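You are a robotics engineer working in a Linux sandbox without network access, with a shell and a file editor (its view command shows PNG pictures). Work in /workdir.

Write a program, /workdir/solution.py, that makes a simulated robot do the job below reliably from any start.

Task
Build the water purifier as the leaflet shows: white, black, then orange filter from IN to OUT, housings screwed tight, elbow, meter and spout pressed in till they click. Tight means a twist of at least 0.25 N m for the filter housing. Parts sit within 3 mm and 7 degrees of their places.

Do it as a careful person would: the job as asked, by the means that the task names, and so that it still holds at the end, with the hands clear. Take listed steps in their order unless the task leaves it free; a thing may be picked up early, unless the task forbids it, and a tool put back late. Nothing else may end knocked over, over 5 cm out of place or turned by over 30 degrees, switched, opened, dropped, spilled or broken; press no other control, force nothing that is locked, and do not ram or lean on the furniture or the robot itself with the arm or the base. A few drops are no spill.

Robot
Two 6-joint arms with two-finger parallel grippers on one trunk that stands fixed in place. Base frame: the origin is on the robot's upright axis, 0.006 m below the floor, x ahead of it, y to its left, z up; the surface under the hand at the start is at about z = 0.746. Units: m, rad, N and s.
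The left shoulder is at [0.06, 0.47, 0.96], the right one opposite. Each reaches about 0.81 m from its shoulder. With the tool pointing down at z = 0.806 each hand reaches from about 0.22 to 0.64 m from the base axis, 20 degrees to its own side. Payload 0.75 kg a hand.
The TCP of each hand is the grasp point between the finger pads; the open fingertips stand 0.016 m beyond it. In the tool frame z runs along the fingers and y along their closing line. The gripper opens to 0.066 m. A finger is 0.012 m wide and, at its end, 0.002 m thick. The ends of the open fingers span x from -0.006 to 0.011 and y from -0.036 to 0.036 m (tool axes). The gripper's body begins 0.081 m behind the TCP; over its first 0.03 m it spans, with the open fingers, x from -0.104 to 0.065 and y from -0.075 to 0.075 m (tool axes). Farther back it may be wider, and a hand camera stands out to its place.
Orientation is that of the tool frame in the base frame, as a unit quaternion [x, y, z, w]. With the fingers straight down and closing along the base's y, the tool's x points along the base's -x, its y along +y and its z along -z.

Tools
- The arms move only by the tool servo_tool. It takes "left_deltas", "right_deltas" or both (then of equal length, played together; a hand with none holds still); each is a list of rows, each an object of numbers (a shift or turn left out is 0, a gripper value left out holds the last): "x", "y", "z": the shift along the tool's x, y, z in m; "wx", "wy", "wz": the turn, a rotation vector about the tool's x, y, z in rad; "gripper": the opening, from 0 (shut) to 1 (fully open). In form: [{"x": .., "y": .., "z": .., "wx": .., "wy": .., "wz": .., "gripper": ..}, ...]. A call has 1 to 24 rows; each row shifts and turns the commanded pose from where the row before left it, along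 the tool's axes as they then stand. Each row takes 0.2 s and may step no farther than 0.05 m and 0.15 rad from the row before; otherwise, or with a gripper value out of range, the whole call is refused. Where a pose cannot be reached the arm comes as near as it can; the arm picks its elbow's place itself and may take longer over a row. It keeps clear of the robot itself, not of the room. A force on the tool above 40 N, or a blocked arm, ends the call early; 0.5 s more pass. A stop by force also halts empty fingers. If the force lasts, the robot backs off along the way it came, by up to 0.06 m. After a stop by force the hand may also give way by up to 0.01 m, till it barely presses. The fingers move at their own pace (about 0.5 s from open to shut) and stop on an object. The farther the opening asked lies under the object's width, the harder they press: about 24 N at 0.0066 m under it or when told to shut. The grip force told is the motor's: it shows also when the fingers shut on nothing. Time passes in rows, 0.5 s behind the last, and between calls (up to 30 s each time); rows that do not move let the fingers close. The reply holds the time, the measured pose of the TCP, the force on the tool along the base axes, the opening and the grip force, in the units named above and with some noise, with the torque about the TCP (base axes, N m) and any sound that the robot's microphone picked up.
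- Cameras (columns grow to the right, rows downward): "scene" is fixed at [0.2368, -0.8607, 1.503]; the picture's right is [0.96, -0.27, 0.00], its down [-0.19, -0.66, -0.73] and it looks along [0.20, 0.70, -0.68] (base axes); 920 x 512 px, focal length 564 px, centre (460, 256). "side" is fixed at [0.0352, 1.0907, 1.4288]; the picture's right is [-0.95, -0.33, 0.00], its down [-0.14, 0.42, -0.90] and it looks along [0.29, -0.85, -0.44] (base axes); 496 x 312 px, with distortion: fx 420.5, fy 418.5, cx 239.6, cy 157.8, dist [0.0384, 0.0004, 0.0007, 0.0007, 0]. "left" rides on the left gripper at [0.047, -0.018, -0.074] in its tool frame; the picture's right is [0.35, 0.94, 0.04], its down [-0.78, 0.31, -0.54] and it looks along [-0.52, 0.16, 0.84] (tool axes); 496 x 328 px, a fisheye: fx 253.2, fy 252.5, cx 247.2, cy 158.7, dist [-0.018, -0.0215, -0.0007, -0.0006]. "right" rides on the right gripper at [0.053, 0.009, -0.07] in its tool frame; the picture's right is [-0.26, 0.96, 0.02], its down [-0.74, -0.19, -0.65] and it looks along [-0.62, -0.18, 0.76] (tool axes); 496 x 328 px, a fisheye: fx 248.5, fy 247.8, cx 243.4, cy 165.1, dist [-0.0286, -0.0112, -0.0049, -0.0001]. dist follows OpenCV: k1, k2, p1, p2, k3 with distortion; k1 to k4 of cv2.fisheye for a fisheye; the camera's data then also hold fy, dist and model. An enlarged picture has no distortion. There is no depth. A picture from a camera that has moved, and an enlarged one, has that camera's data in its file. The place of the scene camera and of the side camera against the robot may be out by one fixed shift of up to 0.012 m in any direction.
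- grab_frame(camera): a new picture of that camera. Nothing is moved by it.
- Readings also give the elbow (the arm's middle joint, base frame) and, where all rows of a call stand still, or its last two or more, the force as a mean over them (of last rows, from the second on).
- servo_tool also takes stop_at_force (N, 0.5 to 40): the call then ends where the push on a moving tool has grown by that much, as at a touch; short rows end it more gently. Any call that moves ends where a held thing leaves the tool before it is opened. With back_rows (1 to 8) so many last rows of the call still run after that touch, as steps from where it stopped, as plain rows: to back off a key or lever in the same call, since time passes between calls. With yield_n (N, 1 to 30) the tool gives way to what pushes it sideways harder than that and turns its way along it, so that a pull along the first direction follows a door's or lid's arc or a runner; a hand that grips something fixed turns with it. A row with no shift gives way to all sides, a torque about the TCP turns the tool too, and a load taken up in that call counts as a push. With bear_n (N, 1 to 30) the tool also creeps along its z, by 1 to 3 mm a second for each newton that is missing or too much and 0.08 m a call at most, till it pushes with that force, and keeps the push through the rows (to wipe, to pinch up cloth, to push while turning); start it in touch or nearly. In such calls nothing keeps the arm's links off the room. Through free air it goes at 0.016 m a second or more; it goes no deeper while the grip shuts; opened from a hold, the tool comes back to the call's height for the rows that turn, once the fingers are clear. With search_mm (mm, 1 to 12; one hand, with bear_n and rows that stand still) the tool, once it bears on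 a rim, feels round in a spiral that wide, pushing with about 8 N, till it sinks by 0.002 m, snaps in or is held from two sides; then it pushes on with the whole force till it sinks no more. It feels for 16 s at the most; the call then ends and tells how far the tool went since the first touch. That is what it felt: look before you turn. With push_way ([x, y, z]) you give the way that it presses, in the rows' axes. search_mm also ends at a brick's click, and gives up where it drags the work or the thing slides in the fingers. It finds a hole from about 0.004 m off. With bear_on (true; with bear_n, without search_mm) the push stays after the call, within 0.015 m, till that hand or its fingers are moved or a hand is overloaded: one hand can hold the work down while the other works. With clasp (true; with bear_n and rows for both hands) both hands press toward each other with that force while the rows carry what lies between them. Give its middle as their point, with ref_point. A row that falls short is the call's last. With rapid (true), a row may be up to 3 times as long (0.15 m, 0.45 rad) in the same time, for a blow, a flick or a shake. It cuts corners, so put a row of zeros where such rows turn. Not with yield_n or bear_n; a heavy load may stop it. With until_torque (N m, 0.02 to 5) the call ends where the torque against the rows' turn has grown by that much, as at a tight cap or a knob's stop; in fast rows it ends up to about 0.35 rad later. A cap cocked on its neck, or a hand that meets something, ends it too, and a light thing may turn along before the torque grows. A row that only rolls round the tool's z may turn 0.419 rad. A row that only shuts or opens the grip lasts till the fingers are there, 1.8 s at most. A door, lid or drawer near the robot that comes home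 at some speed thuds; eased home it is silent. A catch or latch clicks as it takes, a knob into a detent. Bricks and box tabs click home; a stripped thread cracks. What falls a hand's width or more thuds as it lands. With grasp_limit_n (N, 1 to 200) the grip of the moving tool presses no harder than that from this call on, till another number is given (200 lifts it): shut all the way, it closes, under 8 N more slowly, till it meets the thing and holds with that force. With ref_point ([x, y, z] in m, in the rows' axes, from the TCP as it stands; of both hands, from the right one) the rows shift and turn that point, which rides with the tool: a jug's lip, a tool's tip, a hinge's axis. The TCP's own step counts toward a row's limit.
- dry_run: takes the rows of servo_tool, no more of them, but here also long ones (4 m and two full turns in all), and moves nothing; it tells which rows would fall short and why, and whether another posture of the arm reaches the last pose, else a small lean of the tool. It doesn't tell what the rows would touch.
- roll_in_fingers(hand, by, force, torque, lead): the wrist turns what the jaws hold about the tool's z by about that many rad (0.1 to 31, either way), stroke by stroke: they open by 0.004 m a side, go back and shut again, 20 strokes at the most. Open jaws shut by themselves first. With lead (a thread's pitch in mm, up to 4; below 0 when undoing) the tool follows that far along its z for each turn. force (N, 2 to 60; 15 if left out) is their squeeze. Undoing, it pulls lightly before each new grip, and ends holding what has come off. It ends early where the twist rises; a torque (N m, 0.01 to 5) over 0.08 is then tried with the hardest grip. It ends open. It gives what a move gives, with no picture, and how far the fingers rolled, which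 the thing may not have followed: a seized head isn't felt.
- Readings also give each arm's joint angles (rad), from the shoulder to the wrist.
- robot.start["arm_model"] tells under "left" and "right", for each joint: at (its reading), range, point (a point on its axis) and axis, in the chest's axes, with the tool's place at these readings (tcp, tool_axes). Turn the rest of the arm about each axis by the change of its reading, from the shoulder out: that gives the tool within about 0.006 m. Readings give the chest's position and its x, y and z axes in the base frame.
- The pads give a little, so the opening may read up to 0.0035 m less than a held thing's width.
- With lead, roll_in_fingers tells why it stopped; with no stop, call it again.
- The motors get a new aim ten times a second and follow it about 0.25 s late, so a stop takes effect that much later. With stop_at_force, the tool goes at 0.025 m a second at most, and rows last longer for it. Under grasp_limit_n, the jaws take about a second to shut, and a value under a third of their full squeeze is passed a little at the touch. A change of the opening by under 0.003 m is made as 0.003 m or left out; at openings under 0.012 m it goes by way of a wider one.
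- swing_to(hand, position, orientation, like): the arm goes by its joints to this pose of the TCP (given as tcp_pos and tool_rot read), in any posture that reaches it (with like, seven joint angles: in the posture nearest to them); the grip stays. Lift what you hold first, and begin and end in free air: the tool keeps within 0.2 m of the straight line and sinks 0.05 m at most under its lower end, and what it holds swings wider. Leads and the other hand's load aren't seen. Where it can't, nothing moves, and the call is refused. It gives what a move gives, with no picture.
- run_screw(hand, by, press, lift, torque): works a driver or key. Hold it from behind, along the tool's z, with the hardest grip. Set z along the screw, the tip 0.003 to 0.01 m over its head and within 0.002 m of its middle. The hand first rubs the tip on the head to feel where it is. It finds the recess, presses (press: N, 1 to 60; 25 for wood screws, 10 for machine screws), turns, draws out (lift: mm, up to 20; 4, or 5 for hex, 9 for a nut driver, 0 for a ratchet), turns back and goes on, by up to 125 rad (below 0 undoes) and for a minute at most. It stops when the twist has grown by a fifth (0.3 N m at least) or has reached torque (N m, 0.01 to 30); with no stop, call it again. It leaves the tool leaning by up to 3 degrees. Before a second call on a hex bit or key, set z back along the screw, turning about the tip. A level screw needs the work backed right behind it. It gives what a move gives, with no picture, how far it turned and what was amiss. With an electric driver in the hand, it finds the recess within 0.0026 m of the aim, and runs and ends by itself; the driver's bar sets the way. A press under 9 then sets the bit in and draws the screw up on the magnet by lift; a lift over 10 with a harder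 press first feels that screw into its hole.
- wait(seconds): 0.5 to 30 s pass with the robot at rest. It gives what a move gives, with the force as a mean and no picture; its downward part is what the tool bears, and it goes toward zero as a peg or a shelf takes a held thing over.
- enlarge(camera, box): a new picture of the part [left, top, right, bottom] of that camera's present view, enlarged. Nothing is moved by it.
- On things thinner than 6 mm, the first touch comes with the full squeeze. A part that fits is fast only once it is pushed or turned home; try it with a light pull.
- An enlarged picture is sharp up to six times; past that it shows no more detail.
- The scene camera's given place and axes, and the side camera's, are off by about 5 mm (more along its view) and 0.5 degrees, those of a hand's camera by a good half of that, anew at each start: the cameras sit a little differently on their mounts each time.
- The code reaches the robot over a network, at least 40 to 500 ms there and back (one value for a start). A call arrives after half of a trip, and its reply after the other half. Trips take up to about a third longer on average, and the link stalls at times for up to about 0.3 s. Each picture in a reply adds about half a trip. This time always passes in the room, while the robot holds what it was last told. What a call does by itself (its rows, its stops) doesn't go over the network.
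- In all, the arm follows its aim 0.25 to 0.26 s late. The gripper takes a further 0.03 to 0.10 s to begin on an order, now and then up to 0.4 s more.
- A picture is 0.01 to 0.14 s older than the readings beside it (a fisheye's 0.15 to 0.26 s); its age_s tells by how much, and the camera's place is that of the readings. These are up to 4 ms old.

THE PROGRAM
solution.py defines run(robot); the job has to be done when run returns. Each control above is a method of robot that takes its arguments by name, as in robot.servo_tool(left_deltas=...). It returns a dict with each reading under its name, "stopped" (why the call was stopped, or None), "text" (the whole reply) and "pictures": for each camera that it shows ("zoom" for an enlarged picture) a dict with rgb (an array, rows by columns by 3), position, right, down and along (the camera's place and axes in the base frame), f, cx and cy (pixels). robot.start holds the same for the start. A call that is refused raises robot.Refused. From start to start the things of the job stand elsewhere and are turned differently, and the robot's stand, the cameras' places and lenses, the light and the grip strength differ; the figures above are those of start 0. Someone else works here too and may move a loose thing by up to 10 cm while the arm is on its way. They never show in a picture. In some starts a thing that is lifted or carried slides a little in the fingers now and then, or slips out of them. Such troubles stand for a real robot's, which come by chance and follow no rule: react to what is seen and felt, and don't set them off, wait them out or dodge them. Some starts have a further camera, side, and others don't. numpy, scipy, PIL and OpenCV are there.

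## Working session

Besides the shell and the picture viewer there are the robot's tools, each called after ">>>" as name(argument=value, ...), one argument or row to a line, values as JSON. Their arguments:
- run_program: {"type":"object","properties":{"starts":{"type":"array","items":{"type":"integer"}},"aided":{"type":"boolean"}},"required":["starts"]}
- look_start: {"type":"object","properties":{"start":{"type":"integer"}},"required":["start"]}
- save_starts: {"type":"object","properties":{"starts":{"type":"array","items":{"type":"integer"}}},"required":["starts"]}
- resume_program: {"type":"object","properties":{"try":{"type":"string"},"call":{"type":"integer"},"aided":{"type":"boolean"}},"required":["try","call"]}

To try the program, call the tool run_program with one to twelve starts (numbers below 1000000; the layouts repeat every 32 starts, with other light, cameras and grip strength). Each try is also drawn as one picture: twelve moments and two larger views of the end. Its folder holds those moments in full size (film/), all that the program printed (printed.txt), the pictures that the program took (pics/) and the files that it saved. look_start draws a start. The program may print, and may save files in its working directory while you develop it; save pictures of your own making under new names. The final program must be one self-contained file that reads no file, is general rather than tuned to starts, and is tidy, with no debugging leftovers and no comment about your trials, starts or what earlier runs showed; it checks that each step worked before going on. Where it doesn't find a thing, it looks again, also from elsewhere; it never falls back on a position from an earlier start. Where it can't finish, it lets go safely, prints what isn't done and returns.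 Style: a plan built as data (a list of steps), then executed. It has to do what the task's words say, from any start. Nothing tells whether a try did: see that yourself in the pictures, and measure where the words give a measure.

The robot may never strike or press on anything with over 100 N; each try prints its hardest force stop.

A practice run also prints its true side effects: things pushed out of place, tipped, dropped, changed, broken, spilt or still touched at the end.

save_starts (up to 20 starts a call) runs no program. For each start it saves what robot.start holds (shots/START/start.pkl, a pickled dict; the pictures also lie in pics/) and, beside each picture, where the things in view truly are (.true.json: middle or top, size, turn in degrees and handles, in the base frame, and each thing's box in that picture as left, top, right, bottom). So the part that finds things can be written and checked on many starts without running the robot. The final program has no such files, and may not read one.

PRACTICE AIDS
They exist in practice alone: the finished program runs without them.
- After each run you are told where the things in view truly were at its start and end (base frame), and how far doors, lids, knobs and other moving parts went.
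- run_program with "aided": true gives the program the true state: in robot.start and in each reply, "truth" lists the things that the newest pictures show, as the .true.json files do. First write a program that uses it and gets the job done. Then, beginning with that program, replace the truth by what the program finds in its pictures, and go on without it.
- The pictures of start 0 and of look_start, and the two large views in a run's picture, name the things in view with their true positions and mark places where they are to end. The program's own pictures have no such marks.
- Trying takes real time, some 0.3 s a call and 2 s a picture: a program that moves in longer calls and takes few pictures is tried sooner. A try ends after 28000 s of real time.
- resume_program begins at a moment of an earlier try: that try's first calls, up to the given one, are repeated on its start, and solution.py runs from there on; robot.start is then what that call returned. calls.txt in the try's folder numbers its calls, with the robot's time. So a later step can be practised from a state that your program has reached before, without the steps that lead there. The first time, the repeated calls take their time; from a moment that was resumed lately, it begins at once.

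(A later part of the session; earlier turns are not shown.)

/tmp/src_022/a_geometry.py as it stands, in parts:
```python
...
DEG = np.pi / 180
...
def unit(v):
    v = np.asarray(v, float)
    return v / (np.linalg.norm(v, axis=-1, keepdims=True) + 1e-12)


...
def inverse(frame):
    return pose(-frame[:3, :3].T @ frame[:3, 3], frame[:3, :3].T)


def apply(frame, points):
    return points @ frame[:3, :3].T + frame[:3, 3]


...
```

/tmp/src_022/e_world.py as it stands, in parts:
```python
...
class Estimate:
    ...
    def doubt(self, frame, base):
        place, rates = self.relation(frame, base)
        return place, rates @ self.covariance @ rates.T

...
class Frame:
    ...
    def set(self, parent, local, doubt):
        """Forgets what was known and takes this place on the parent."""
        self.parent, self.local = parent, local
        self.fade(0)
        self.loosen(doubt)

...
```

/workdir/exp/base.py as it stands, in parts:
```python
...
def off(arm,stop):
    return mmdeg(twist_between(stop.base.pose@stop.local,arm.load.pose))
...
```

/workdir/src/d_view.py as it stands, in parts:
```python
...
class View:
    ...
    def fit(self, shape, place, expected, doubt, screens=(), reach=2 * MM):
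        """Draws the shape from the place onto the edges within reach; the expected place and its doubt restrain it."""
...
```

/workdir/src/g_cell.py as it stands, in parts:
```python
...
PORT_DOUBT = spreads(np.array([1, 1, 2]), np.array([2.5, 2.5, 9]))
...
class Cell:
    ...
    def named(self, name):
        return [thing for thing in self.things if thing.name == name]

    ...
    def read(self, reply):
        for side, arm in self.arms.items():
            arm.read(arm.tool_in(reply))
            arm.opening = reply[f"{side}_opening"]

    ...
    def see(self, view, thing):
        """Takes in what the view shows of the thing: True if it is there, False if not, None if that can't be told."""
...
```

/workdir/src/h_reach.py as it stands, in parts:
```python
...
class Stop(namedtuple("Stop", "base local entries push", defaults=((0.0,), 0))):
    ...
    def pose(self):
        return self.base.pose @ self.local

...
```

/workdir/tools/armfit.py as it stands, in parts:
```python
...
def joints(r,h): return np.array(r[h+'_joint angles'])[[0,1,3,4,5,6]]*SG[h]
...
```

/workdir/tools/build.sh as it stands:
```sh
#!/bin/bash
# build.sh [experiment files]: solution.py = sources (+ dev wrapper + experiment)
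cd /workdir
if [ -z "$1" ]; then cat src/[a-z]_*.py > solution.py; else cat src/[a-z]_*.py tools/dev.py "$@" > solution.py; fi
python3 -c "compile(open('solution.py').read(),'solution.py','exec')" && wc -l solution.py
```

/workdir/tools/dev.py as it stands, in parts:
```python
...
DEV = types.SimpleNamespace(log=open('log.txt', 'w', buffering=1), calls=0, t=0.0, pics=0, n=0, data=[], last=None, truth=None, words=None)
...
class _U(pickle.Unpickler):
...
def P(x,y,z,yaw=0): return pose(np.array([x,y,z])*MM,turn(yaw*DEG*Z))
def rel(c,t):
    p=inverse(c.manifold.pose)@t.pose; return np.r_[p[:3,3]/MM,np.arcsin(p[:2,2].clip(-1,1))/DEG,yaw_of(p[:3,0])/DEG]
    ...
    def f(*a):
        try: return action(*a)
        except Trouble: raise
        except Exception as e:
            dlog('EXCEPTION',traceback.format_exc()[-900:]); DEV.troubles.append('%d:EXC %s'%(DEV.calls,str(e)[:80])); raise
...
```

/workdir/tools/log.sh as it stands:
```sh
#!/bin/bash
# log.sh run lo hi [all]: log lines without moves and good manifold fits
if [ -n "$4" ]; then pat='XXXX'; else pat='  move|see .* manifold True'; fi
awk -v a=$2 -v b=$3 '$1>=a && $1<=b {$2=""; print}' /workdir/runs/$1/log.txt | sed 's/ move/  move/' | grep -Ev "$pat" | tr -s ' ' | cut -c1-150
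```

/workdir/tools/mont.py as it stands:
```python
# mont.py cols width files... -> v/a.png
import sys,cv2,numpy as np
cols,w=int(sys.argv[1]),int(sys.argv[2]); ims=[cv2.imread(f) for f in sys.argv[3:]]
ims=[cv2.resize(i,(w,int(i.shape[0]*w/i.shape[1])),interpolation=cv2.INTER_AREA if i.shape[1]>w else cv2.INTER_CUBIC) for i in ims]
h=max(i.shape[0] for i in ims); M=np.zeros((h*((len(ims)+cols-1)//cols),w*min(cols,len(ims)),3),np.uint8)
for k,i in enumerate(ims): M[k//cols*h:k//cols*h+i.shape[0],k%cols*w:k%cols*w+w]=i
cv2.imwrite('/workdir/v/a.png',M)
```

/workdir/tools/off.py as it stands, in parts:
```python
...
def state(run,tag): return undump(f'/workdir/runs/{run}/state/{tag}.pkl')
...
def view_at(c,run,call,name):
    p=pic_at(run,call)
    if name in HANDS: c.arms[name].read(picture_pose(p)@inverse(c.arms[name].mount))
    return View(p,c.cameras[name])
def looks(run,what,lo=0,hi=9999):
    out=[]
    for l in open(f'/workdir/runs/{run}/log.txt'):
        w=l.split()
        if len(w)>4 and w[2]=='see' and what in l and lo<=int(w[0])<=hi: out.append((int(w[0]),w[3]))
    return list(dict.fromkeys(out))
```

```bash
cd /workdir; for s in 14 2; do echo "== $s"; grep -E "SEEN spout|STEP [4-9]|SOUND|STOPP" runs/024_start$s/log.txt | awk '{$2="";print}' | tr -s ' ' | cut -c1-75 | head -20; done; ls runs/024_start14/snap | head -40 | tr '\n' ' '
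```

```text
== 14
91 STEP 4 trial
138 SEEN spout True [ -78.8 -124.9 21.1 -2.8 -0. -179.7]
162 SOUND snap
184 SEEN spout True [ -78.2 -124.8 20.8 0.3 -0.3 -178.5]
184 STEP 5 trial
196 SOUND pop
232 SEEN spout True [ -79.2 -124.9 21.6 -2.7 -0.3 -179. ]
254 SOUND snap
276 SEEN spout True [ -78. -124.8 20.9 0.5 -0.1 179.8]
276 STEP 6 trial
288 SOUND pop
326 SEEN spout True [ -79.1 -124.9 21.6 -2.5 0.8 177.8]
350 SOUND snap
372 SEEN spout True [ -78. -124.8 20.9 0.6 -0.2 -177.5]
== 2
99 STEP 4 trial
146 SEEN spout True [ -78.3 -125.1 22.2 -2.1 -0.8 -179.2]
166 SOUND snap
188 SEEN spout True [ -77.9 -124.8 21.1 0.5 -0.3 -175.2]
188 STEP 5 trial
233 SEEN spout True [ -77.9 -125.2 21.8 0.3 -0.3 -172.4]
283 SEEN spout True [ -78. -124.9 21.2 0.4 -0.3 -175.4]
312 STOPPED stopped in row 2 (right hand): the force on the tool passed its
333 SEEN spout True [ -77.8 -124.8 21.1 0.1 -0.2 -172.7]
382 SEEN spout True [ -78. -124.8 20.5 0.2 -0.3 -175.4]
411 STOPPED stopped in row 2 (right hand): the force on the tool passed its
431 SEEN spout True [ -77.9 -124.8 21.1 0.3 -0.3 -175.4]
456 STOPPED stopped in row 2 (right hand): the force on the tool passed its
476 SEEN spout True [ -78. -124.9 21.1 0.3 -0.3 -175.4]
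503 STOPPED stopped in row 2 (right hand): the force on the tool passed its
524 SEEN spout True [ -78. -124.9 21.1 0.2 -0.3 -175.4]
553 STOPPED stopped in row 2 (right hand): the force on the tool passed its
573 SEEN spout True [ -78. -124.9 21.1 0.2 -0.3 -175.4]
602 STOPPED stopped in row 2 (right hand): the force on the tool passed its
622 SEEN spout True [ -78.1 -124.9 21.1 0.4 -0.3 -175.4]
0149_open.jpg 0151_op10.jpg 0153_op10.jpg 0155_op10.jpg 0157_op10.jpg 0159_op10.jpg 0161_op10.jpg 0163_op10click.jpg 0165_op10.jpg 0167_op25.jpg 0243_open.jpg 0245_op10.jpg 0247_op10.jpg 0249_op10.jpg 0251_op10.jpg 0253_op10.jpg 0255_op10click.jpg 0257_op10.jpg 0259_op25.jpg 0337_open.jpg 0339_op10.jpg 0341_op10.jpg 0343_op10.jpg 0345_op10.jpg 0347_op10.jpg 0349_op10.jpg 0351_op10click.jpg 0353_op10.jpg 0355_op25.jpg 0373_end_scene.jpg 0374_end_side.jpg 
```

```bash
cd /workdir; python tools/mont.py 5 330 $(ls runs/024_start2/snap/* | head -9); ls runs/024_start2/snap | head -9 | tr '\n' ' '; tools/log.sh 024_start2 150 172 all | grep -v manifold | cut -c1-130
```

```text
0157_open.jpg 0159_op10.jpg 0161_op10.jpg 0163_op10.jpg 0165_op10.jpg 0167_op10click.jpg 0169_op10.jpg 0171_op25.jpg 0243_open.jpg 150 see right spout True e0.88 c0.70 s0.90 [-0.4 0.4 1.7 0.3 -0.2 -0.7]
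151 move right 1 err [ 0.1 0.7 1.4 -0.1 -0.1 -0.4] F [9.7 7.5 0.9] T [-0.16, 0.14, 0.02] op 25.5
152 move right 6 err [-1.3 0.3 -0.5 -0.2 0.2 -0.2] F [0.5 2.3 3.1] T [-0.18, 0.16, -0.01] op 25.5
153 see right spout True e0.90 c0.70 s0.84 [ 0. -1.1 1.5 1.5 -0. -0.2]
154 move right 2 err [-0. -1.3 -0.6 -0. -0.1 0.1] F [-1.1 -1.7 3.4] T [0.09, -0.04, 0.02] op 25.5
155 move right 1 err [-0.6 0.2 -0.6 -0.1 -0.1 0. ] F [2. 1. 2.7] T [-0.22, 0.14, 0.03] op 25.5
156 move right 1 err [-0.7 0.2 -0.7 -0.1 0.1 0. ] F [-1.8 -1.3 3.3] T [-0.18, 0.15, 0.03] op 25.5
159 CLOSED spout op 10.7 of 11.8 [-0.7 -0.2 0.7 -0.1 -0.1 -0. ]
159 LEG spout 2.0 0.0s right held tilt 2>0 w12 from [ 429.7 -190.4 831.9] to [ -78. -125. 21.] yaw 180 True
161 move right 2 err [-1.3 -1.4 -0.1 -0.2 0.2 0.1] F [-10.5 -9.5 2.5] T [0.03, -0.13, 0.02] op 10.7 push 0
163 move right 1 err [-0.7 -1.1 3.6 -0.1 0.1 0. ] F [-11.1 -7.9 7.6] T [-0.24, 0.21, 0.04] op 10.7 push 0
163 at [ -78.9 -126.2 21.2 0.1 0.1 -180. ]
165 move right 1 err [ 0.3 -1.8 1.7 -0. 0.1 -0.1] F [-8. -6.8 12.3] T [-0.26, 0.01, 0.04] op 10.7 push 6
165 at [ -77.5 -126.4 20.9 0.1 0. 179.9]
166 SOUND snap
167 move right 1 err [-0.4 -2.9 -0.8 -0.3 0.4 -0.3] F [-3.5 -3.2 15.9] T [-0.15, 0.03, 0.04] op 10.7 push 12
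167 at [ -78.9 -127.2 18.1 0.4 0.2 179.7]
169 move right 1 err [-0.4 -2.2 0.2 -0.3 0.4 -0.3] F [ 1.4 -0.6 -3. ] T [0.17, -0.24, -0.03] op 10.7 push 0
169 at [ -79. -127.4 18.3 0.4 0.2 179.6]
172 move right 1 err [ 1. -0.6 0.8 -0.1 -0. -0.1] F [ 1.8 0.5 -6.1] T [0.1, -0.15, 0.01] op 25.5 push 0
```

View /workdir/v/a.png

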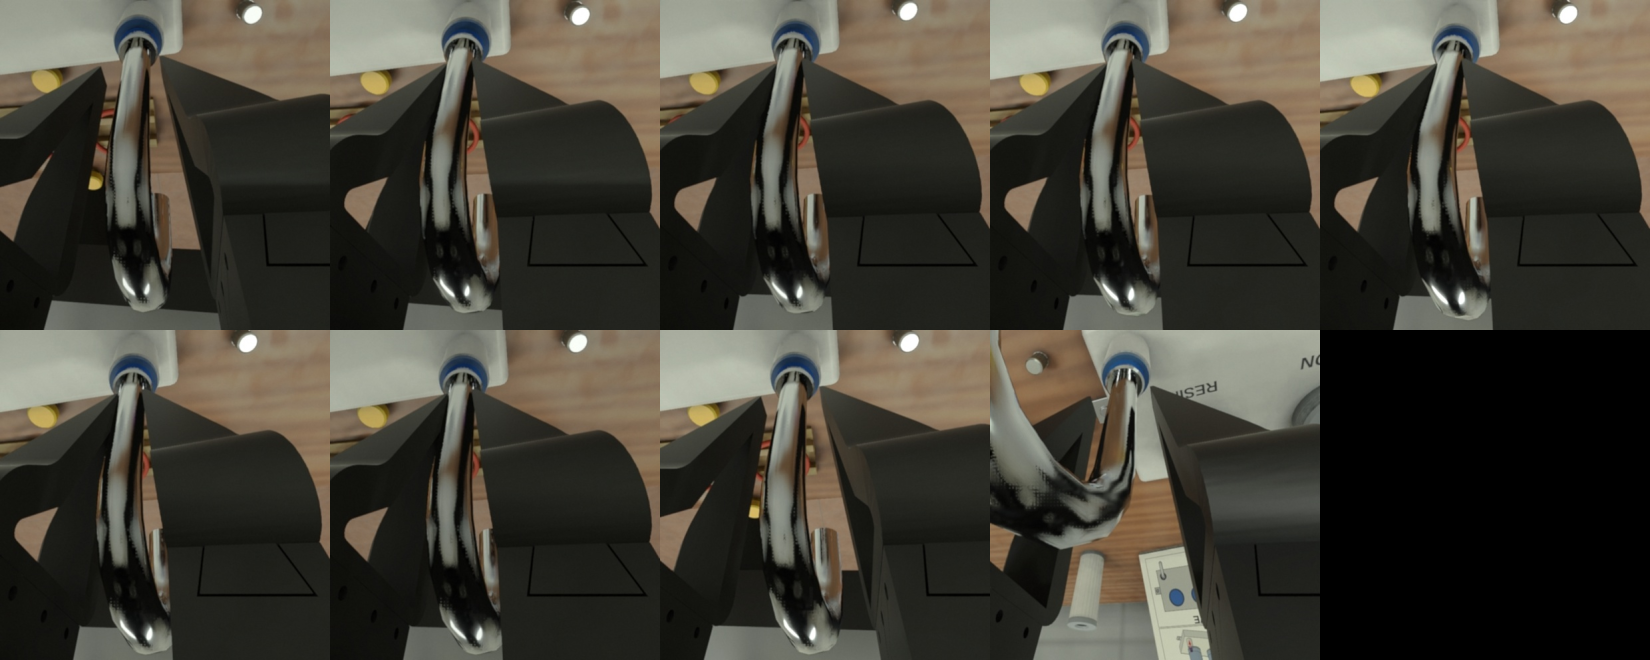

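```bash
cd /workdir; rm -rf /tmp/off/fit; cat > /tmp/g2.py <<'E'
exec(open('/workdir/tools/off.py').read())
def per(run,tag,lo,hi):
  out=[]
  for call,name in looks(run,'spout',lo,hi):
    w=state(run,tag); c=w.cell; t=c.named('spout')[0]
    for a in c.arms.values(): a.joints.read=w.parkings[a.side]; a.opening=.066
    v=view_at(c,run,call,name); DEV.calls=call
    t.set(c.manifold,P(-78,-125,21,180),PORT_DOUBT)
    c.see(v,c.manifold); os.system('rm -f fit/%04d*'%call); ok=c.see(v,t); f=DEV.fit and DEV.fit[0]
    e=unit(apply(inverse(t.pose),v.camera.pose[:3,3])-(0.02,0,.08))
    out.append('%s%+.1f(%.1f el%.0f y%.1f e%.2f)'%(name[:2] if ok else 'XX',(rel(c,t)[5])%360-180,np.sqrt(c.estimate.doubt(t,c.manifold)[1][5,5])/DEG,np.arcsin(e[2])/DEG,e[1],f.edge_share if f else 0))
  print(run,*out)
for s in (2,3,5,14,6,8,15):
    run='023_start%d'%s; n=[int(l.split()[0]) for l in open(f'/workdir/runs/{run}/log.txt') if 'SEEN spout' in l][-1]; per(run,'s23',n-12,n)
for n in (188,233,333): per('024_start2','s4',n-13,n)
E
python /tmp/g2.py
```

```text
023_start2 sc+2.5(1.0 el41 y0.8 e0.88) si+0.1(1.9 el23 y0.9 e0.81) ri-1.1(0.5 el60 y0.1 e0.74) ri+5.6(0.4 el49 y0.1 e0.80) ri+5.5(0.6 el64 y-0.4 e0.82)
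023_start3 sc-0.8(0.6 el44 y0.6 e0.81) si+2.3(1.1 el23 y0.8 e0.88) ri+1.2(0.5 el60 y0.2 e0.73) ri+1.3(0.4 el51 y0.1 e0.91) ri-1.5(1.4 el21 y0.9 e0.82)
023_start5 sc+0.5(1.3 el42 y0.7 e0.81) si+7.2(1.0 el24 y-0.7 e0.68) ri+0.4(0.6 el52 y0.4 e0.79) ri+0.9(0.6 el59 y-0.4 e0.83) ri+0.8(0.5 el12 y-0.2 e0.86)
023_start14 sc+3.8(0.8 el39 y0.7 e0.82) si+5.9(4.1 el13 y-1.0 e0.82) ri+0.6(1.2 el23 y0.9 e0.81) ri+4.9(0.5 el56 y0.2 e0.75) ri+8.9(0.4 el39 y0.0 e0.73)
023_start6 sc+1.8(0.9 el39 y0.7 e0.75) si+2.3(4.8 el11 y-1.0 e0.86) ri+3.2(1.1 el47 y0.7 e0.80) ri+3.5(0.5 el46 y0.2 e0.90) ri+3.5(0.7 el66 y-0.4 e0.88)
023_start8 sc+2.4(0.7 el48 y-0.6 e0.85) si+2.6(1.2 el30 y0.8 e0.90) ri-5.0(0.7 el57 y0.0 e0.86) ri+2.2(0.5 el56 y0.3 e0.82) ri+2.4(0.9 el47 y-0.6 e0.72)
023_start15 sc+4.1(0.9 el50 y0.6 e0.75) si+9.5(2.2 el22 y-0.9 e0.95) ri+6.3(0.4 el80 y-0.0 e0.83) ri+1.6(0.6 el49 y0.5 e0.76) ri+3.4(1.0 el59 y-0.5 e0.83)
024_start2 sc+4.7(1.1 el41 y0.8 e0.84) si+4.7(1.9 el22 y0.9 e0.72) ri-1.4(0.6 el59 y0.1 e0.79) ri+8.0(0.4 el49 y0.1 e0.86) ri+7.6(0.6 el64 y-0.4 e0.78)
024_start2 sc+4.7(1.1 el41 y0.8 e0.84) si+2.9(2.0 el24 y0.9 e0.81) ri+7.3(0.5 el58 y0.2 e0.91) ri+7.6(0.4 el49 y0.1 e0.83) ri+7.5(0.6 el65 y-0.4 e0.86)
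024_start2 sc+4.7(1.1 el41 y0.8 e0.83) si+4.7(1.9 el22 y0.9 e0.72) ri+7.3(0.5 el56 y0.2 e0.85) ri+8.0(0.4 el48 y0.1 e0.83) ri+7.4(0.6 el65 y-0.4 e0.80)
```

```bash
cd /workdir && tools/build.sh && wc -l solution.py src/*.py
```

```text
2592 solution.py
  2592 solution.py
   131 src/a_geometry.py
   177 src/b_shape.py
   221 src/c_models.py
   251 src/d_view.py
   199 src/e_world.py
   174 src/f_arm.py
   357 src/g_cell.py
   123 src/h_plan.py
   305 src/h_reach.py
   190 src/i_move.py
   388 src/j_work.py
    76 src/k_run.py
  5184 total
SCREW works: clockwise, 4N push, 1080deg from z=11 to z=5 (pitch 2), torque baseline .05-.15, rises ~1.3 Nm/rad; roll stiffness ~9. After until_torque stop command = measured pose (may back-drive) -> finish with small steps. housing opening 57.5-58.2, plug 22.3. Housing order: middle first.
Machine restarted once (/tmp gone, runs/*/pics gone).
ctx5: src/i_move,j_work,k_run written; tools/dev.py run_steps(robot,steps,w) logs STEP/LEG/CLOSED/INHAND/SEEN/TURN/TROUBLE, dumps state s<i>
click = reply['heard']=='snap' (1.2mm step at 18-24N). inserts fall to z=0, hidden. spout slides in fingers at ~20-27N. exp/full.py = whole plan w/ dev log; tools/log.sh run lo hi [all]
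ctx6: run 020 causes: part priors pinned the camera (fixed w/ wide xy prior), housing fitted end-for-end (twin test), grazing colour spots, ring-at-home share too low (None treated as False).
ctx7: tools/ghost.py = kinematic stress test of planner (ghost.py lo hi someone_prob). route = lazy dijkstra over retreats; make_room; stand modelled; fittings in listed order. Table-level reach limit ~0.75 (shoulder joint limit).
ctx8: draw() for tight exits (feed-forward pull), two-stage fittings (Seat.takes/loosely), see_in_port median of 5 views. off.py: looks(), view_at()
```

```bash
cd /workdir && cat src/j_work.py
```

```text
# ---------------------------------------------------------------------------------------------------- handling

# How far a part may have slid in the fingers: as a rule, and if it is not seen within that.
SLIDES = [spreads(np.array([shift, 0.3, shift]), np.array([lean, angle, lean]))
          for shift, angle, lean in ((1, 2, 0.3), (5, 10, 3), (15, 15, 5))]
MOST_TRIES_WITH_LOAD = 3


class Handler(Finder):
    """Takes parts and puts them somewhere."""

    def miss(self, thing, words):
        if thing.parent is self.cell.table:
            thing.blanks.append(thing.middle)
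        thing.lose()
        raise Trouble(words)

    def confirm(self, leg):
        """Sees, from just above it, that the part is still where it was."""
        cell, thing = self.cell, leg.thing
        before, loose = thing.pose @ leg.hold.frame, thing.parent is cell.table
        doubt = rest_doubt(thing.kind, thing.local, 3, 4 if thing.local[2, 2] < 0.9 else 0.3)
        thing.loosen_about(thing.shape.bounds[0], doubt)
        verdicts = cell.watch(thing, [leg.arm.side])
        decisive = verdicts and loose and all(norm(blank - thing.middle) > 8 * MM for blank in thing.blanks)
        if not (any(verdicts) or decisive):
            verdicts = cell.watch(thing, cell.fixed_cameras)
        if not any(verdicts) and (verdicts or loose):
            self.miss(thing, f"the {thing.name} is not where it was")
        if norm((thing.pose @ leg.hold.frame - before)[:3, 3]) > 8 * MM:
            raise Trouble(f"the {thing.name} needs another hold")

    def close_on(self, leg):
        """Shuts the fingers, and checks by their opening that the part is between them."""
        self.set_opening(leg.arm, 0)
        if not max(leg.hold.width - 4 * MM, 2 * MM) < leg.arm.opening < leg.hold.width + 3 * MM:
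            self.miss(leg.thing, f"the fingers missed the {leg.thing.name}")

    def approach(self, leg):
        """Brings the open fingers round the part."""
        thing, arm, opening = leg.thing, leg.arm, opening_for(leg.hold.width)
        way = way_back(thing.name, thing.pose @ leg.hold.frame)
        arm.shunned.append(thing.pose @ leg.hold.frame)
        self.set_opening(arm, opening)
        self.travel(arm, arm.posture(shifted(thing.pose @ leg.hold.frame, way)))
        self.confirm(leg)
        arm.way_out = opening, way
        for back in [back for back in (0.1, 0.028, 0.012, 0.004, 0) if back < norm(way)]:
            self.glide(arm, shifted(thing.pose @ leg.hold.frame, back * unit(way)))
            if back == 0.028:
                self.confirm(leg)
        arm.shunned.pop()

    def take(self, leg):
        thing, arm = leg.thing, leg.arm
        self.approach(leg)
        arm.shunned.append(arm.hand.pose)
        self.close_on(leg)
        thing.hand_over(arm.hand)
        thing.local = shifted(thing.local, -apply(thing.local, leg.hold.frame[:3, 3])[1] * Y)
        thing.loosen_about(leg.hold.frame[:3, 3], spreads(0, 0.8))
        arm.load, arm.tries_with_load = thing, 0
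        if not leg.stop.holds(thing) or (thing.clicked and not leg.stop.push):
            self.lift(arm)
        arm.shunned.pop()

    def see_load(self, arm, cameras, others=()):
        """Sees how the part sits in the fingers, where it may have slid; tells whether no camera denies it."""
        thing = arm.load
        radius = max(0.06, thing.shape.bounds[1] + 0.02) if others else None
        for doubt in SLIDES:
            thing.loosen_about(inverse(thing.local)[:3, 3], doubt)
            verdicts = self.cell.watch(thing, cameras, others, radius)
            if any(verdicts) or not verdicts:
                return True
        thing.set(arm.hand, thing.local, SLIDES[0])
        return False

    def lift(self, arm):
        """Raises the part straight out of what it stands in."""
        thing = arm.load
        if thing.depth:
            start = arm.hand.pose
            self.draw(arm, start, Z, thing.depth - MM, 9 * MM, 30 if thing.clicked else 12)
            self.glide(arm, shifted(start, (thing.depth + HOVER) * Z))
            thing.depth, thing.clicked = 0, False
            self.see_load(arm, [arm.side])

    def aim(self, leg, height):
        """The frame of the hand that holds the part so high over the leg's stop."""
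        return shifted(leg.stop.pose, height * Z) @ inverse(leg.thing.local)

    def line_up(self, leg, entry):
        """Brings the part to just above a height at which it enters something, by what the cameras show of both."""
        cell, arm, base, before = self.cell, leg.arm, leg.stop.base, leg.thing.local
        self.glide(arm, self.aim(leg, entry + 0.012))
        if base is cell.table:
            self.see_load(arm, [arm.side])
        else:
            cell.manifold.loosen(spreads(np.array([0.3, 0.3, 0]), 0.1 * Z))
            cell.see(cell.panorama(arm.side), cell.manifold)
            if base is not cell.manifold:
                base.loosen(spreads(0, np.array([0.7, 0.7, 0])))
            if not self.see_load(arm, cell.fixed_cameras + [arm.side], [base]) and len(leg.thing.blanks) < 2:
                leg.thing.blanks.append(leg.thing.middle)
                arm.tries_with_load = MOST_TRIES_WITH_LOAD
                raise Trouble(f"the {leg.thing.name} is not seen in the fingers")
        if step_size(self.aim(leg, 0), leg.stop.pose @ inverse(before)) > 0.6:
            raise Trouble(f"the {leg.thing.name} slid in the fingers")
        for height in (0.008, 0.005, 0.002):
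            self.glide(arm, self.aim(leg, entry + height))

    def lowest(self, leg):
        """The least height over the stop to which the hand has room to go; a pushed part may slide in the fingers."""
        thing, arm, stop = leg.thing, leg.arm, leg.stop
        balls = np.vstack([finger_balls(arm.opening), finger_balls(opening_for(leg.hold.width)), arm.body])
        heights, radii = np.arange(3, -26 if stop.push else -3.1, -0.5) * MM, balls[:, 3]
        middles = apply(self.aim(leg, 0), balls[:, :3]) + heights[:, None, None] * Z
        free = ((clearances(self.cell, middles, radii, [thing]).min(1) > (-2.5 if stop.push else 0.3) * MM)
                & (gaps_to(thing.shape, stop.pose, middles, radii)[:, radii > 0].min(1) > 0))
        return heights[max(np.cumprod(free).sum() - 1, 0)]

    def sink(self, leg):
        """Lowers the part till it rests; where it sticks, the push grows as far as is safe there."""
        thing, arm, stop, lowest = leg.thing, leg.arm, leg.stop, self.lowest(leg)
        thing.depth, push, trim = max(stop.entries[0], SOCKET_DEPTH), 0, np.zeros(3)
        for _ in range(24):
            before = stop.offset(thing)[2]
            aim = self.aim(leg, before - 2 * MM if push else max(before - 4 * MM, lowest))
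            stopped = self.glide(arm, shifted(aim, trim), push)["stopped"]
            trim, height = trimmed(trim, stop.offset(thing) * (1, 1, 0), 3 * MM), stop.offset(thing)[2]
            if stopped or thing.clicked or height < lowest + 0.7 * MM:
                break
            if before - height < MM:
                limit = stop.push if height < 3 * MM else np.clip(stop.push, 6, np.inf if stop.holds(thing) else 12)
                if push >= limit:
                    break
                push = min(push + 6, limit)
        if push:
            self.glide(arm, self.aim(leg, height), 0)
        if not (stop.holds(thing) if stop.entries[-1] else height < 4 * MM):
            raise Trouble(f"the {thing.name} did not go down into its place")

    def let_go(self, leg):
        """Opens the fingers and backs off; the part is taken to stay as it was held."""
        thing, arm = leg.thing, leg.arm
        thing.hand_over(leg.stop.base)
        arm.load, arm.way_out = None, (opening_for(leg.hold.width), way_back(thing.name, arm.hand.pose))
        self.back_off(arm)

    def put(self, leg):
        """Brings the held part to the leg's stop; if it stands in that already, it is only turned and pushed."""
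        thing, arm, stop = leg.thing, leg.arm, leg.stop
        arm.shunned.append(self.aim(leg, 0))
        turning = straight(arm, self.aim(leg, stop.offset(thing)[2])) if stop.holds(thing) else None
        if turning is not None:
            self.follow(arm, turning, 0)
        else:
            self.lift(arm)
            self.travel(arm, arm.posture(self.aim(leg, stop.entries[0] + HOVER)))
            for entry in stop.entries:
                thing.depth = stop.entries[0] - entry
                self.line_up(leg, entry)
        self.sink(leg)
        arm.shunned.pop()
        self.let_go(leg)

    def see_left(self, leg):
        """Sees whether the part stayed where it was let go."""
        self.see_at(leg.thing, leg.stop.base, leg.stop.local)

    def put_down(self, arm):
        """Gets rid of the held part: on a free spot if that can be, else on whatever it comes to rest on below."""
        thing, arm.tries_with_load = arm.load, max(arm.tries_with_load, MOST_TRIES_WITH_LOAD) + 1
        leg = arm.tries_with_load <= MOST_TRIES_WITH_LOAD + 1 and resting_leg(self.cell, thing)
        if leg:
            self.put(leg)
            return self.see_left(leg)
        for _ in range(60):
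            before = arm.hand.pose
            if self.glide(arm, shifted(before, -7 * MM * Z), 0)["stopped"] or (before - arm.hand.pose)[2, 3] < 2 * MM:
                break
        thing.lose()
        arm.load, arm.way_out = None, (opening_for(arm.opening + MM), way_back(thing.name, arm.hand.pose))
        return self.back_off(arm)

    def make_room(self, things, choose):
        """Moves away one of the fewest neighbours without which choose would give a leg for the parts."""
        cell = self.cell
        for count, thing in itertools.product((1, 2, 4), things):
            others = sorted((other for other in cell.loose if other is not thing),
                            key=lambda other: norm(other.middle - thing.middle))
            for some in itertools.combinations(others[:4], count):
                with cell.without(some):
                    freed = choose([thing])
                for other in some if freed else ():
                    if clearing_leg(cell, other, thing.middle):
                        return self.see_left(self.carry([other], lambda held: clearing_leg(cell, held[0], thing.middle)))
        raise OutOfReach(f"no hand can bring the {things[0].name} to its place")

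    def settle_others(self, things):
        """Puts down any other part that is still held, and finds any that got lost."""
        for other in self.cell.things:
            if other not in things and self.cell.arm_with(other):
                self.put_down(self.cell.arm_with(other))
            if other not in things and not other.parent and other.last_seen is not None and not self.locate(other):
                other.last_seen = None

    def carry(self, things, choose):
        """Does the leg that choose gives for the parts, and gives it back.

        Where the leg ends is chosen anew once it is seen how the part really sits in the fingers."""
        self.settle_others(things)
        arm = next(filter(None, map(self.cell.arm_with, things)), None)
        if not arm:
            leg = choose(things)
            if not leg:
                self.make_room(things, choose)
                raise Trouble(f"the {things[0].name} was hemmed in")
            self.take(leg)
            arm = leg.arm
        leg = arm.tries_with_load < MOST_TRIES_WITH_LOAD and choose([arm.load])
        if not leg:
            self.put_down(arm)
            raise Trouble(f"the {things[0].name} needs another hold")
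        arm.tries_with_load += 1
        self.put(leg)
        return leg

    def free_hands(self):
        for arm in self.cell.arms.values():
            self.back_off(arm)

    def withdraw(self):
        """Puts down what is still held, and takes both hands away."""
        for arm in self.cell.arms.values():
            if arm.load:
                self.put_down(arm)
        self.park_both()


# ---------------------------------------------------------------------------------------------------- building

SCREW_PUSH = 4
SEATED_TORQUE, TIGHT_READING = 0.35, 0.5
MOST_TURN, STROKE_RESERVE = 2000 * DEG, 15 * DEG


class Seat(namedtuple("Seat", "part base foot yaw entries release push")):
    """Where a part belongs on a base: its foot (mm) and yaw (degrees), the heights at which the foot meets something
    on the way down, the height at which the part is let go, and the hardest push (N) that it gets."""

    @property
    def home(self):
        return pose(np.array(self.foot) * MM, turn(self.yaw * DEG * Z))

    @property
    def loosely(self):
        """The seat of a fitting that is only stood in its port."""
        return self._replace(release=self.entries[0] - LOOSE_DEPTH / MM, push=0)

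    def stop(self, cell):
        return Stop(cell.named(self.base)[0], shifted(self.home, (self.release - self.foot[2]) * MM * Z),
                    tuple((entry - self.release) * MM for entry in self.entries), self.push)

    def has(self, thing, height=1.8 * MM, angle=5 * DEG):
        """Whether the part was seen in the seat, at most so high over its home and so far turned."""
        off = inverse(self.home) @ thing.local
        yaw = 0 if thing.kind.round else abs(yaw_of(off[:3, 0]))
        return (isinstance(thing.parent, Thing) and thing.parent.name == self.base and norm(off[:2, 3]) < 2.5 * MM
                and off[2, 3] < height and max(angle_between(off[:3, 2], Z), yaw) < angle)

    def takes(self, thing):
        """Whether the part may go home now. A click locks a fitting's turn, so that has to be seen right before."""
        return thing.kind.round or (self.has(thing, 9 * MM, 20 * DEG) and not thing.clicked)


class Builder(Handler):
    """Fits the parts."""

    def find_again(self, thing, seat):
        """Looks for a lost part, first in the seat if it was last seen over that; an insert is hidden there."""
        goal = seat.stop(self.cell)
        over = thing.last_seen is not None and norm((thing.last_seen - goal.pose[:3, 3])[:2]) < thing.shape.bounds[1]
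        guess = (goal.base, seat.home) if over and thing.kind.round and seat.part not in INSERTS else None
        if not self.locate(thing, guess):
            if not (over and seat.part in INSERTS):
                raise Trouble(f"the {thing.name} was not found")
            thing.set(goal.base, seat.home, SEAT_DOUBT)
        if goal.holds(thing) and thing.parent is not goal.base:
            if not self.see_at(thing, goal.base, inverse(goal.base.pose) @ thing.pose):
                raise Trouble(f"the {thing.name} was not found")
        if thing.parent is goal.base:
            thing.depth = max(goal.entries[0], SOCKET_DEPTH)

    def bring(self, seat, is_there):
        """Carries a part to the seat, leg by leg, till it is seen to be there; gives the part."""
        cell, goal = self.cell, seat.stop(self.cell)
        for _ in range(7):
            things = [thing for thing in cell.named(seat.part) if not thing.fitted]
            for thing in things:
                if not thing.parent:
                    self.find_again(thing, seat)
                if is_there(thing):
                    return thing
            things = [thing for thing in things if cell.arm_with(thing) or goal.holds(thing)] or things
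            stop = goal if seat.takes(things[0]) else seat.loosely.stop(cell)
            leg = self.carry(things, lambda some: next_leg(cell, some, stop)[1])
            if leg.last and seat.part in INSERTS:
                leg.thing.set(goal.base, seat.home, SEAT_DOUBT)
            elif not (leg.last and seat.part == "ring" and self.see_at(leg.thing, goal.base, seat.home)):
                self.see_left(leg)
        raise Trouble(f"the {seat.part} did not get home")

    def set_aside(self, seats):
        """Moves the parts that would be out of reach behind the manifold once those before them stand on it."""
        cell, homes, foreseen = self.cell, {"manifold": pose()}, []
        for i, seat in enumerate(seats):
            goal = seat.stop(cell)
            goal = goal._replace(base=cell.manifold, local=homes[seat.base] @ goal.local)
            if all(later.part != seat.part for later in seats[i + 1:]):
                for thing in cell.named(seat.part):
                    if not thing.parent and thing.last_seen is not None:
                        self.locate(thing)
                    if cell.arm_with(thing) or (thing in cell.loose and better_early(cell, thing, goal, foreseen)):
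                        with contextlib.suppress(OutOfReach):
                            self.see_left(self.carry([thing], lambda some: early_leg(cell, some[0], goal, foreseen)[1]))
            homes[seat.part] = homes[seat.base] @ seat.home
            foreseen.append((KINDS[seat.part].shape, cell.manifold.pose @ homes[seat.part]))

    def stand_loosely(self, seat, barring):
        """Stands a fitting loosely in its port now, if the part of the other seat would bar its way there later."""
        cell, goal = self.cell, seat.stop(self.cell)
        thing, foreseen = cell.named(seat.part)[0], [(KINDS[barring.part].shape, barring.stop(cell).pose)]
        leg = thing in cell.loose and next_leg(cell, [thing], goal, foreseen)[1]
        if not (leg and leg.last):
            self.bring(seat, lambda fitting: fitting.parent is goal.base and goal.holds(fitting))

    def place(self, seat):
        self.bring(seat, seat.has).fitted = True

    def click_in(self, seat):
        self.bring(seat, lambda thing: thing.clicked and seat.has(thing)).fitted = True

    def swivel(self, leg, start, end, push=None, **options):
        """Turns the hand clockwise about the axis of the part, from one angle past the leg's hold to another."""
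        place, angles = leg.thing.pose, np.linspace(start, end, 2 + int(abs(end - start) / (7.5 * DEG)))[1:]
        hands = place @ frames(np.zeros(3), spin(2, -angles)) @ leg.hold.frame
        if push is not None:
            hands[:, 2, 3] = leg.arm.hand.pose[2, 3]
        reply = self.follow(leg.arm, leg.arm.posture(hands), push, **options)
        lag = yaw_of((inverse(place) @ leg.arm.hand.pose @ inverse(hands[-1]) @ place)[:3, 0])
        return reply, end - lag

    def tighten(self, leg, angle):
        """Goes on in small steps from where the twist began to grow; tells whether the housing then is tight."""
        for start in angle + np.arange(3) * 6 * DEG:
            reply, _ = self.swivel(leg, start, start + 6 * DEG, SCREW_PUSH)
            if reply[f"{leg.arm.side}_wrist_torque"][2] > TIGHT_READING:
                return True
        return False

    def screw_down(self, leg, stroke):
        """Turns the housing, stroke by stroke, till it is tight."""
        for _ in range(int(MOST_TURN / stroke)):
            self.close_on(leg)
            reply, angle = self.swivel(leg, 0, stroke, SCREW_PUSH, until_torque=SEATED_TORQUE)
            if "torque" in (reply["stopped"] or "") and self.tighten(leg, angle):
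                return
            self.set_opening(leg.arm, FULL_OPENING)
            self.swivel(leg, angle, 0)
        raise Trouble("the housing did not get tight")

    def screw_on(self, seat):
        cell = self.cell
        thing = self.bring(seat, lambda housing: seat.has(housing, 9 * MM))
        thing.set(cell.manifold, shifted(seat.home, 3 * MM * Z), spreads(np.array([0.5, 0.5, 3]), 0.3))
        leg, span = longest_stroke(cell, thing)
        self.approach(leg)
        leg.arm.shunned.append(leg.arm.hand.pose)
        thing.local = shifted(thing.local, (seat.home[2, 3] + 3 * MM - thing.local[2, 3]) * Z)
        self.screw_down(leg, max(span - STROKE_RESERVE, 0.7 * span))
        self.back_off(leg.arm)
        thing.fitted = self.see_at(thing, cell.manifold, seat.home) and seat.has(thing)
        if not thing.fitted:
            raise Trouble("the housing is not down on its ring")
```

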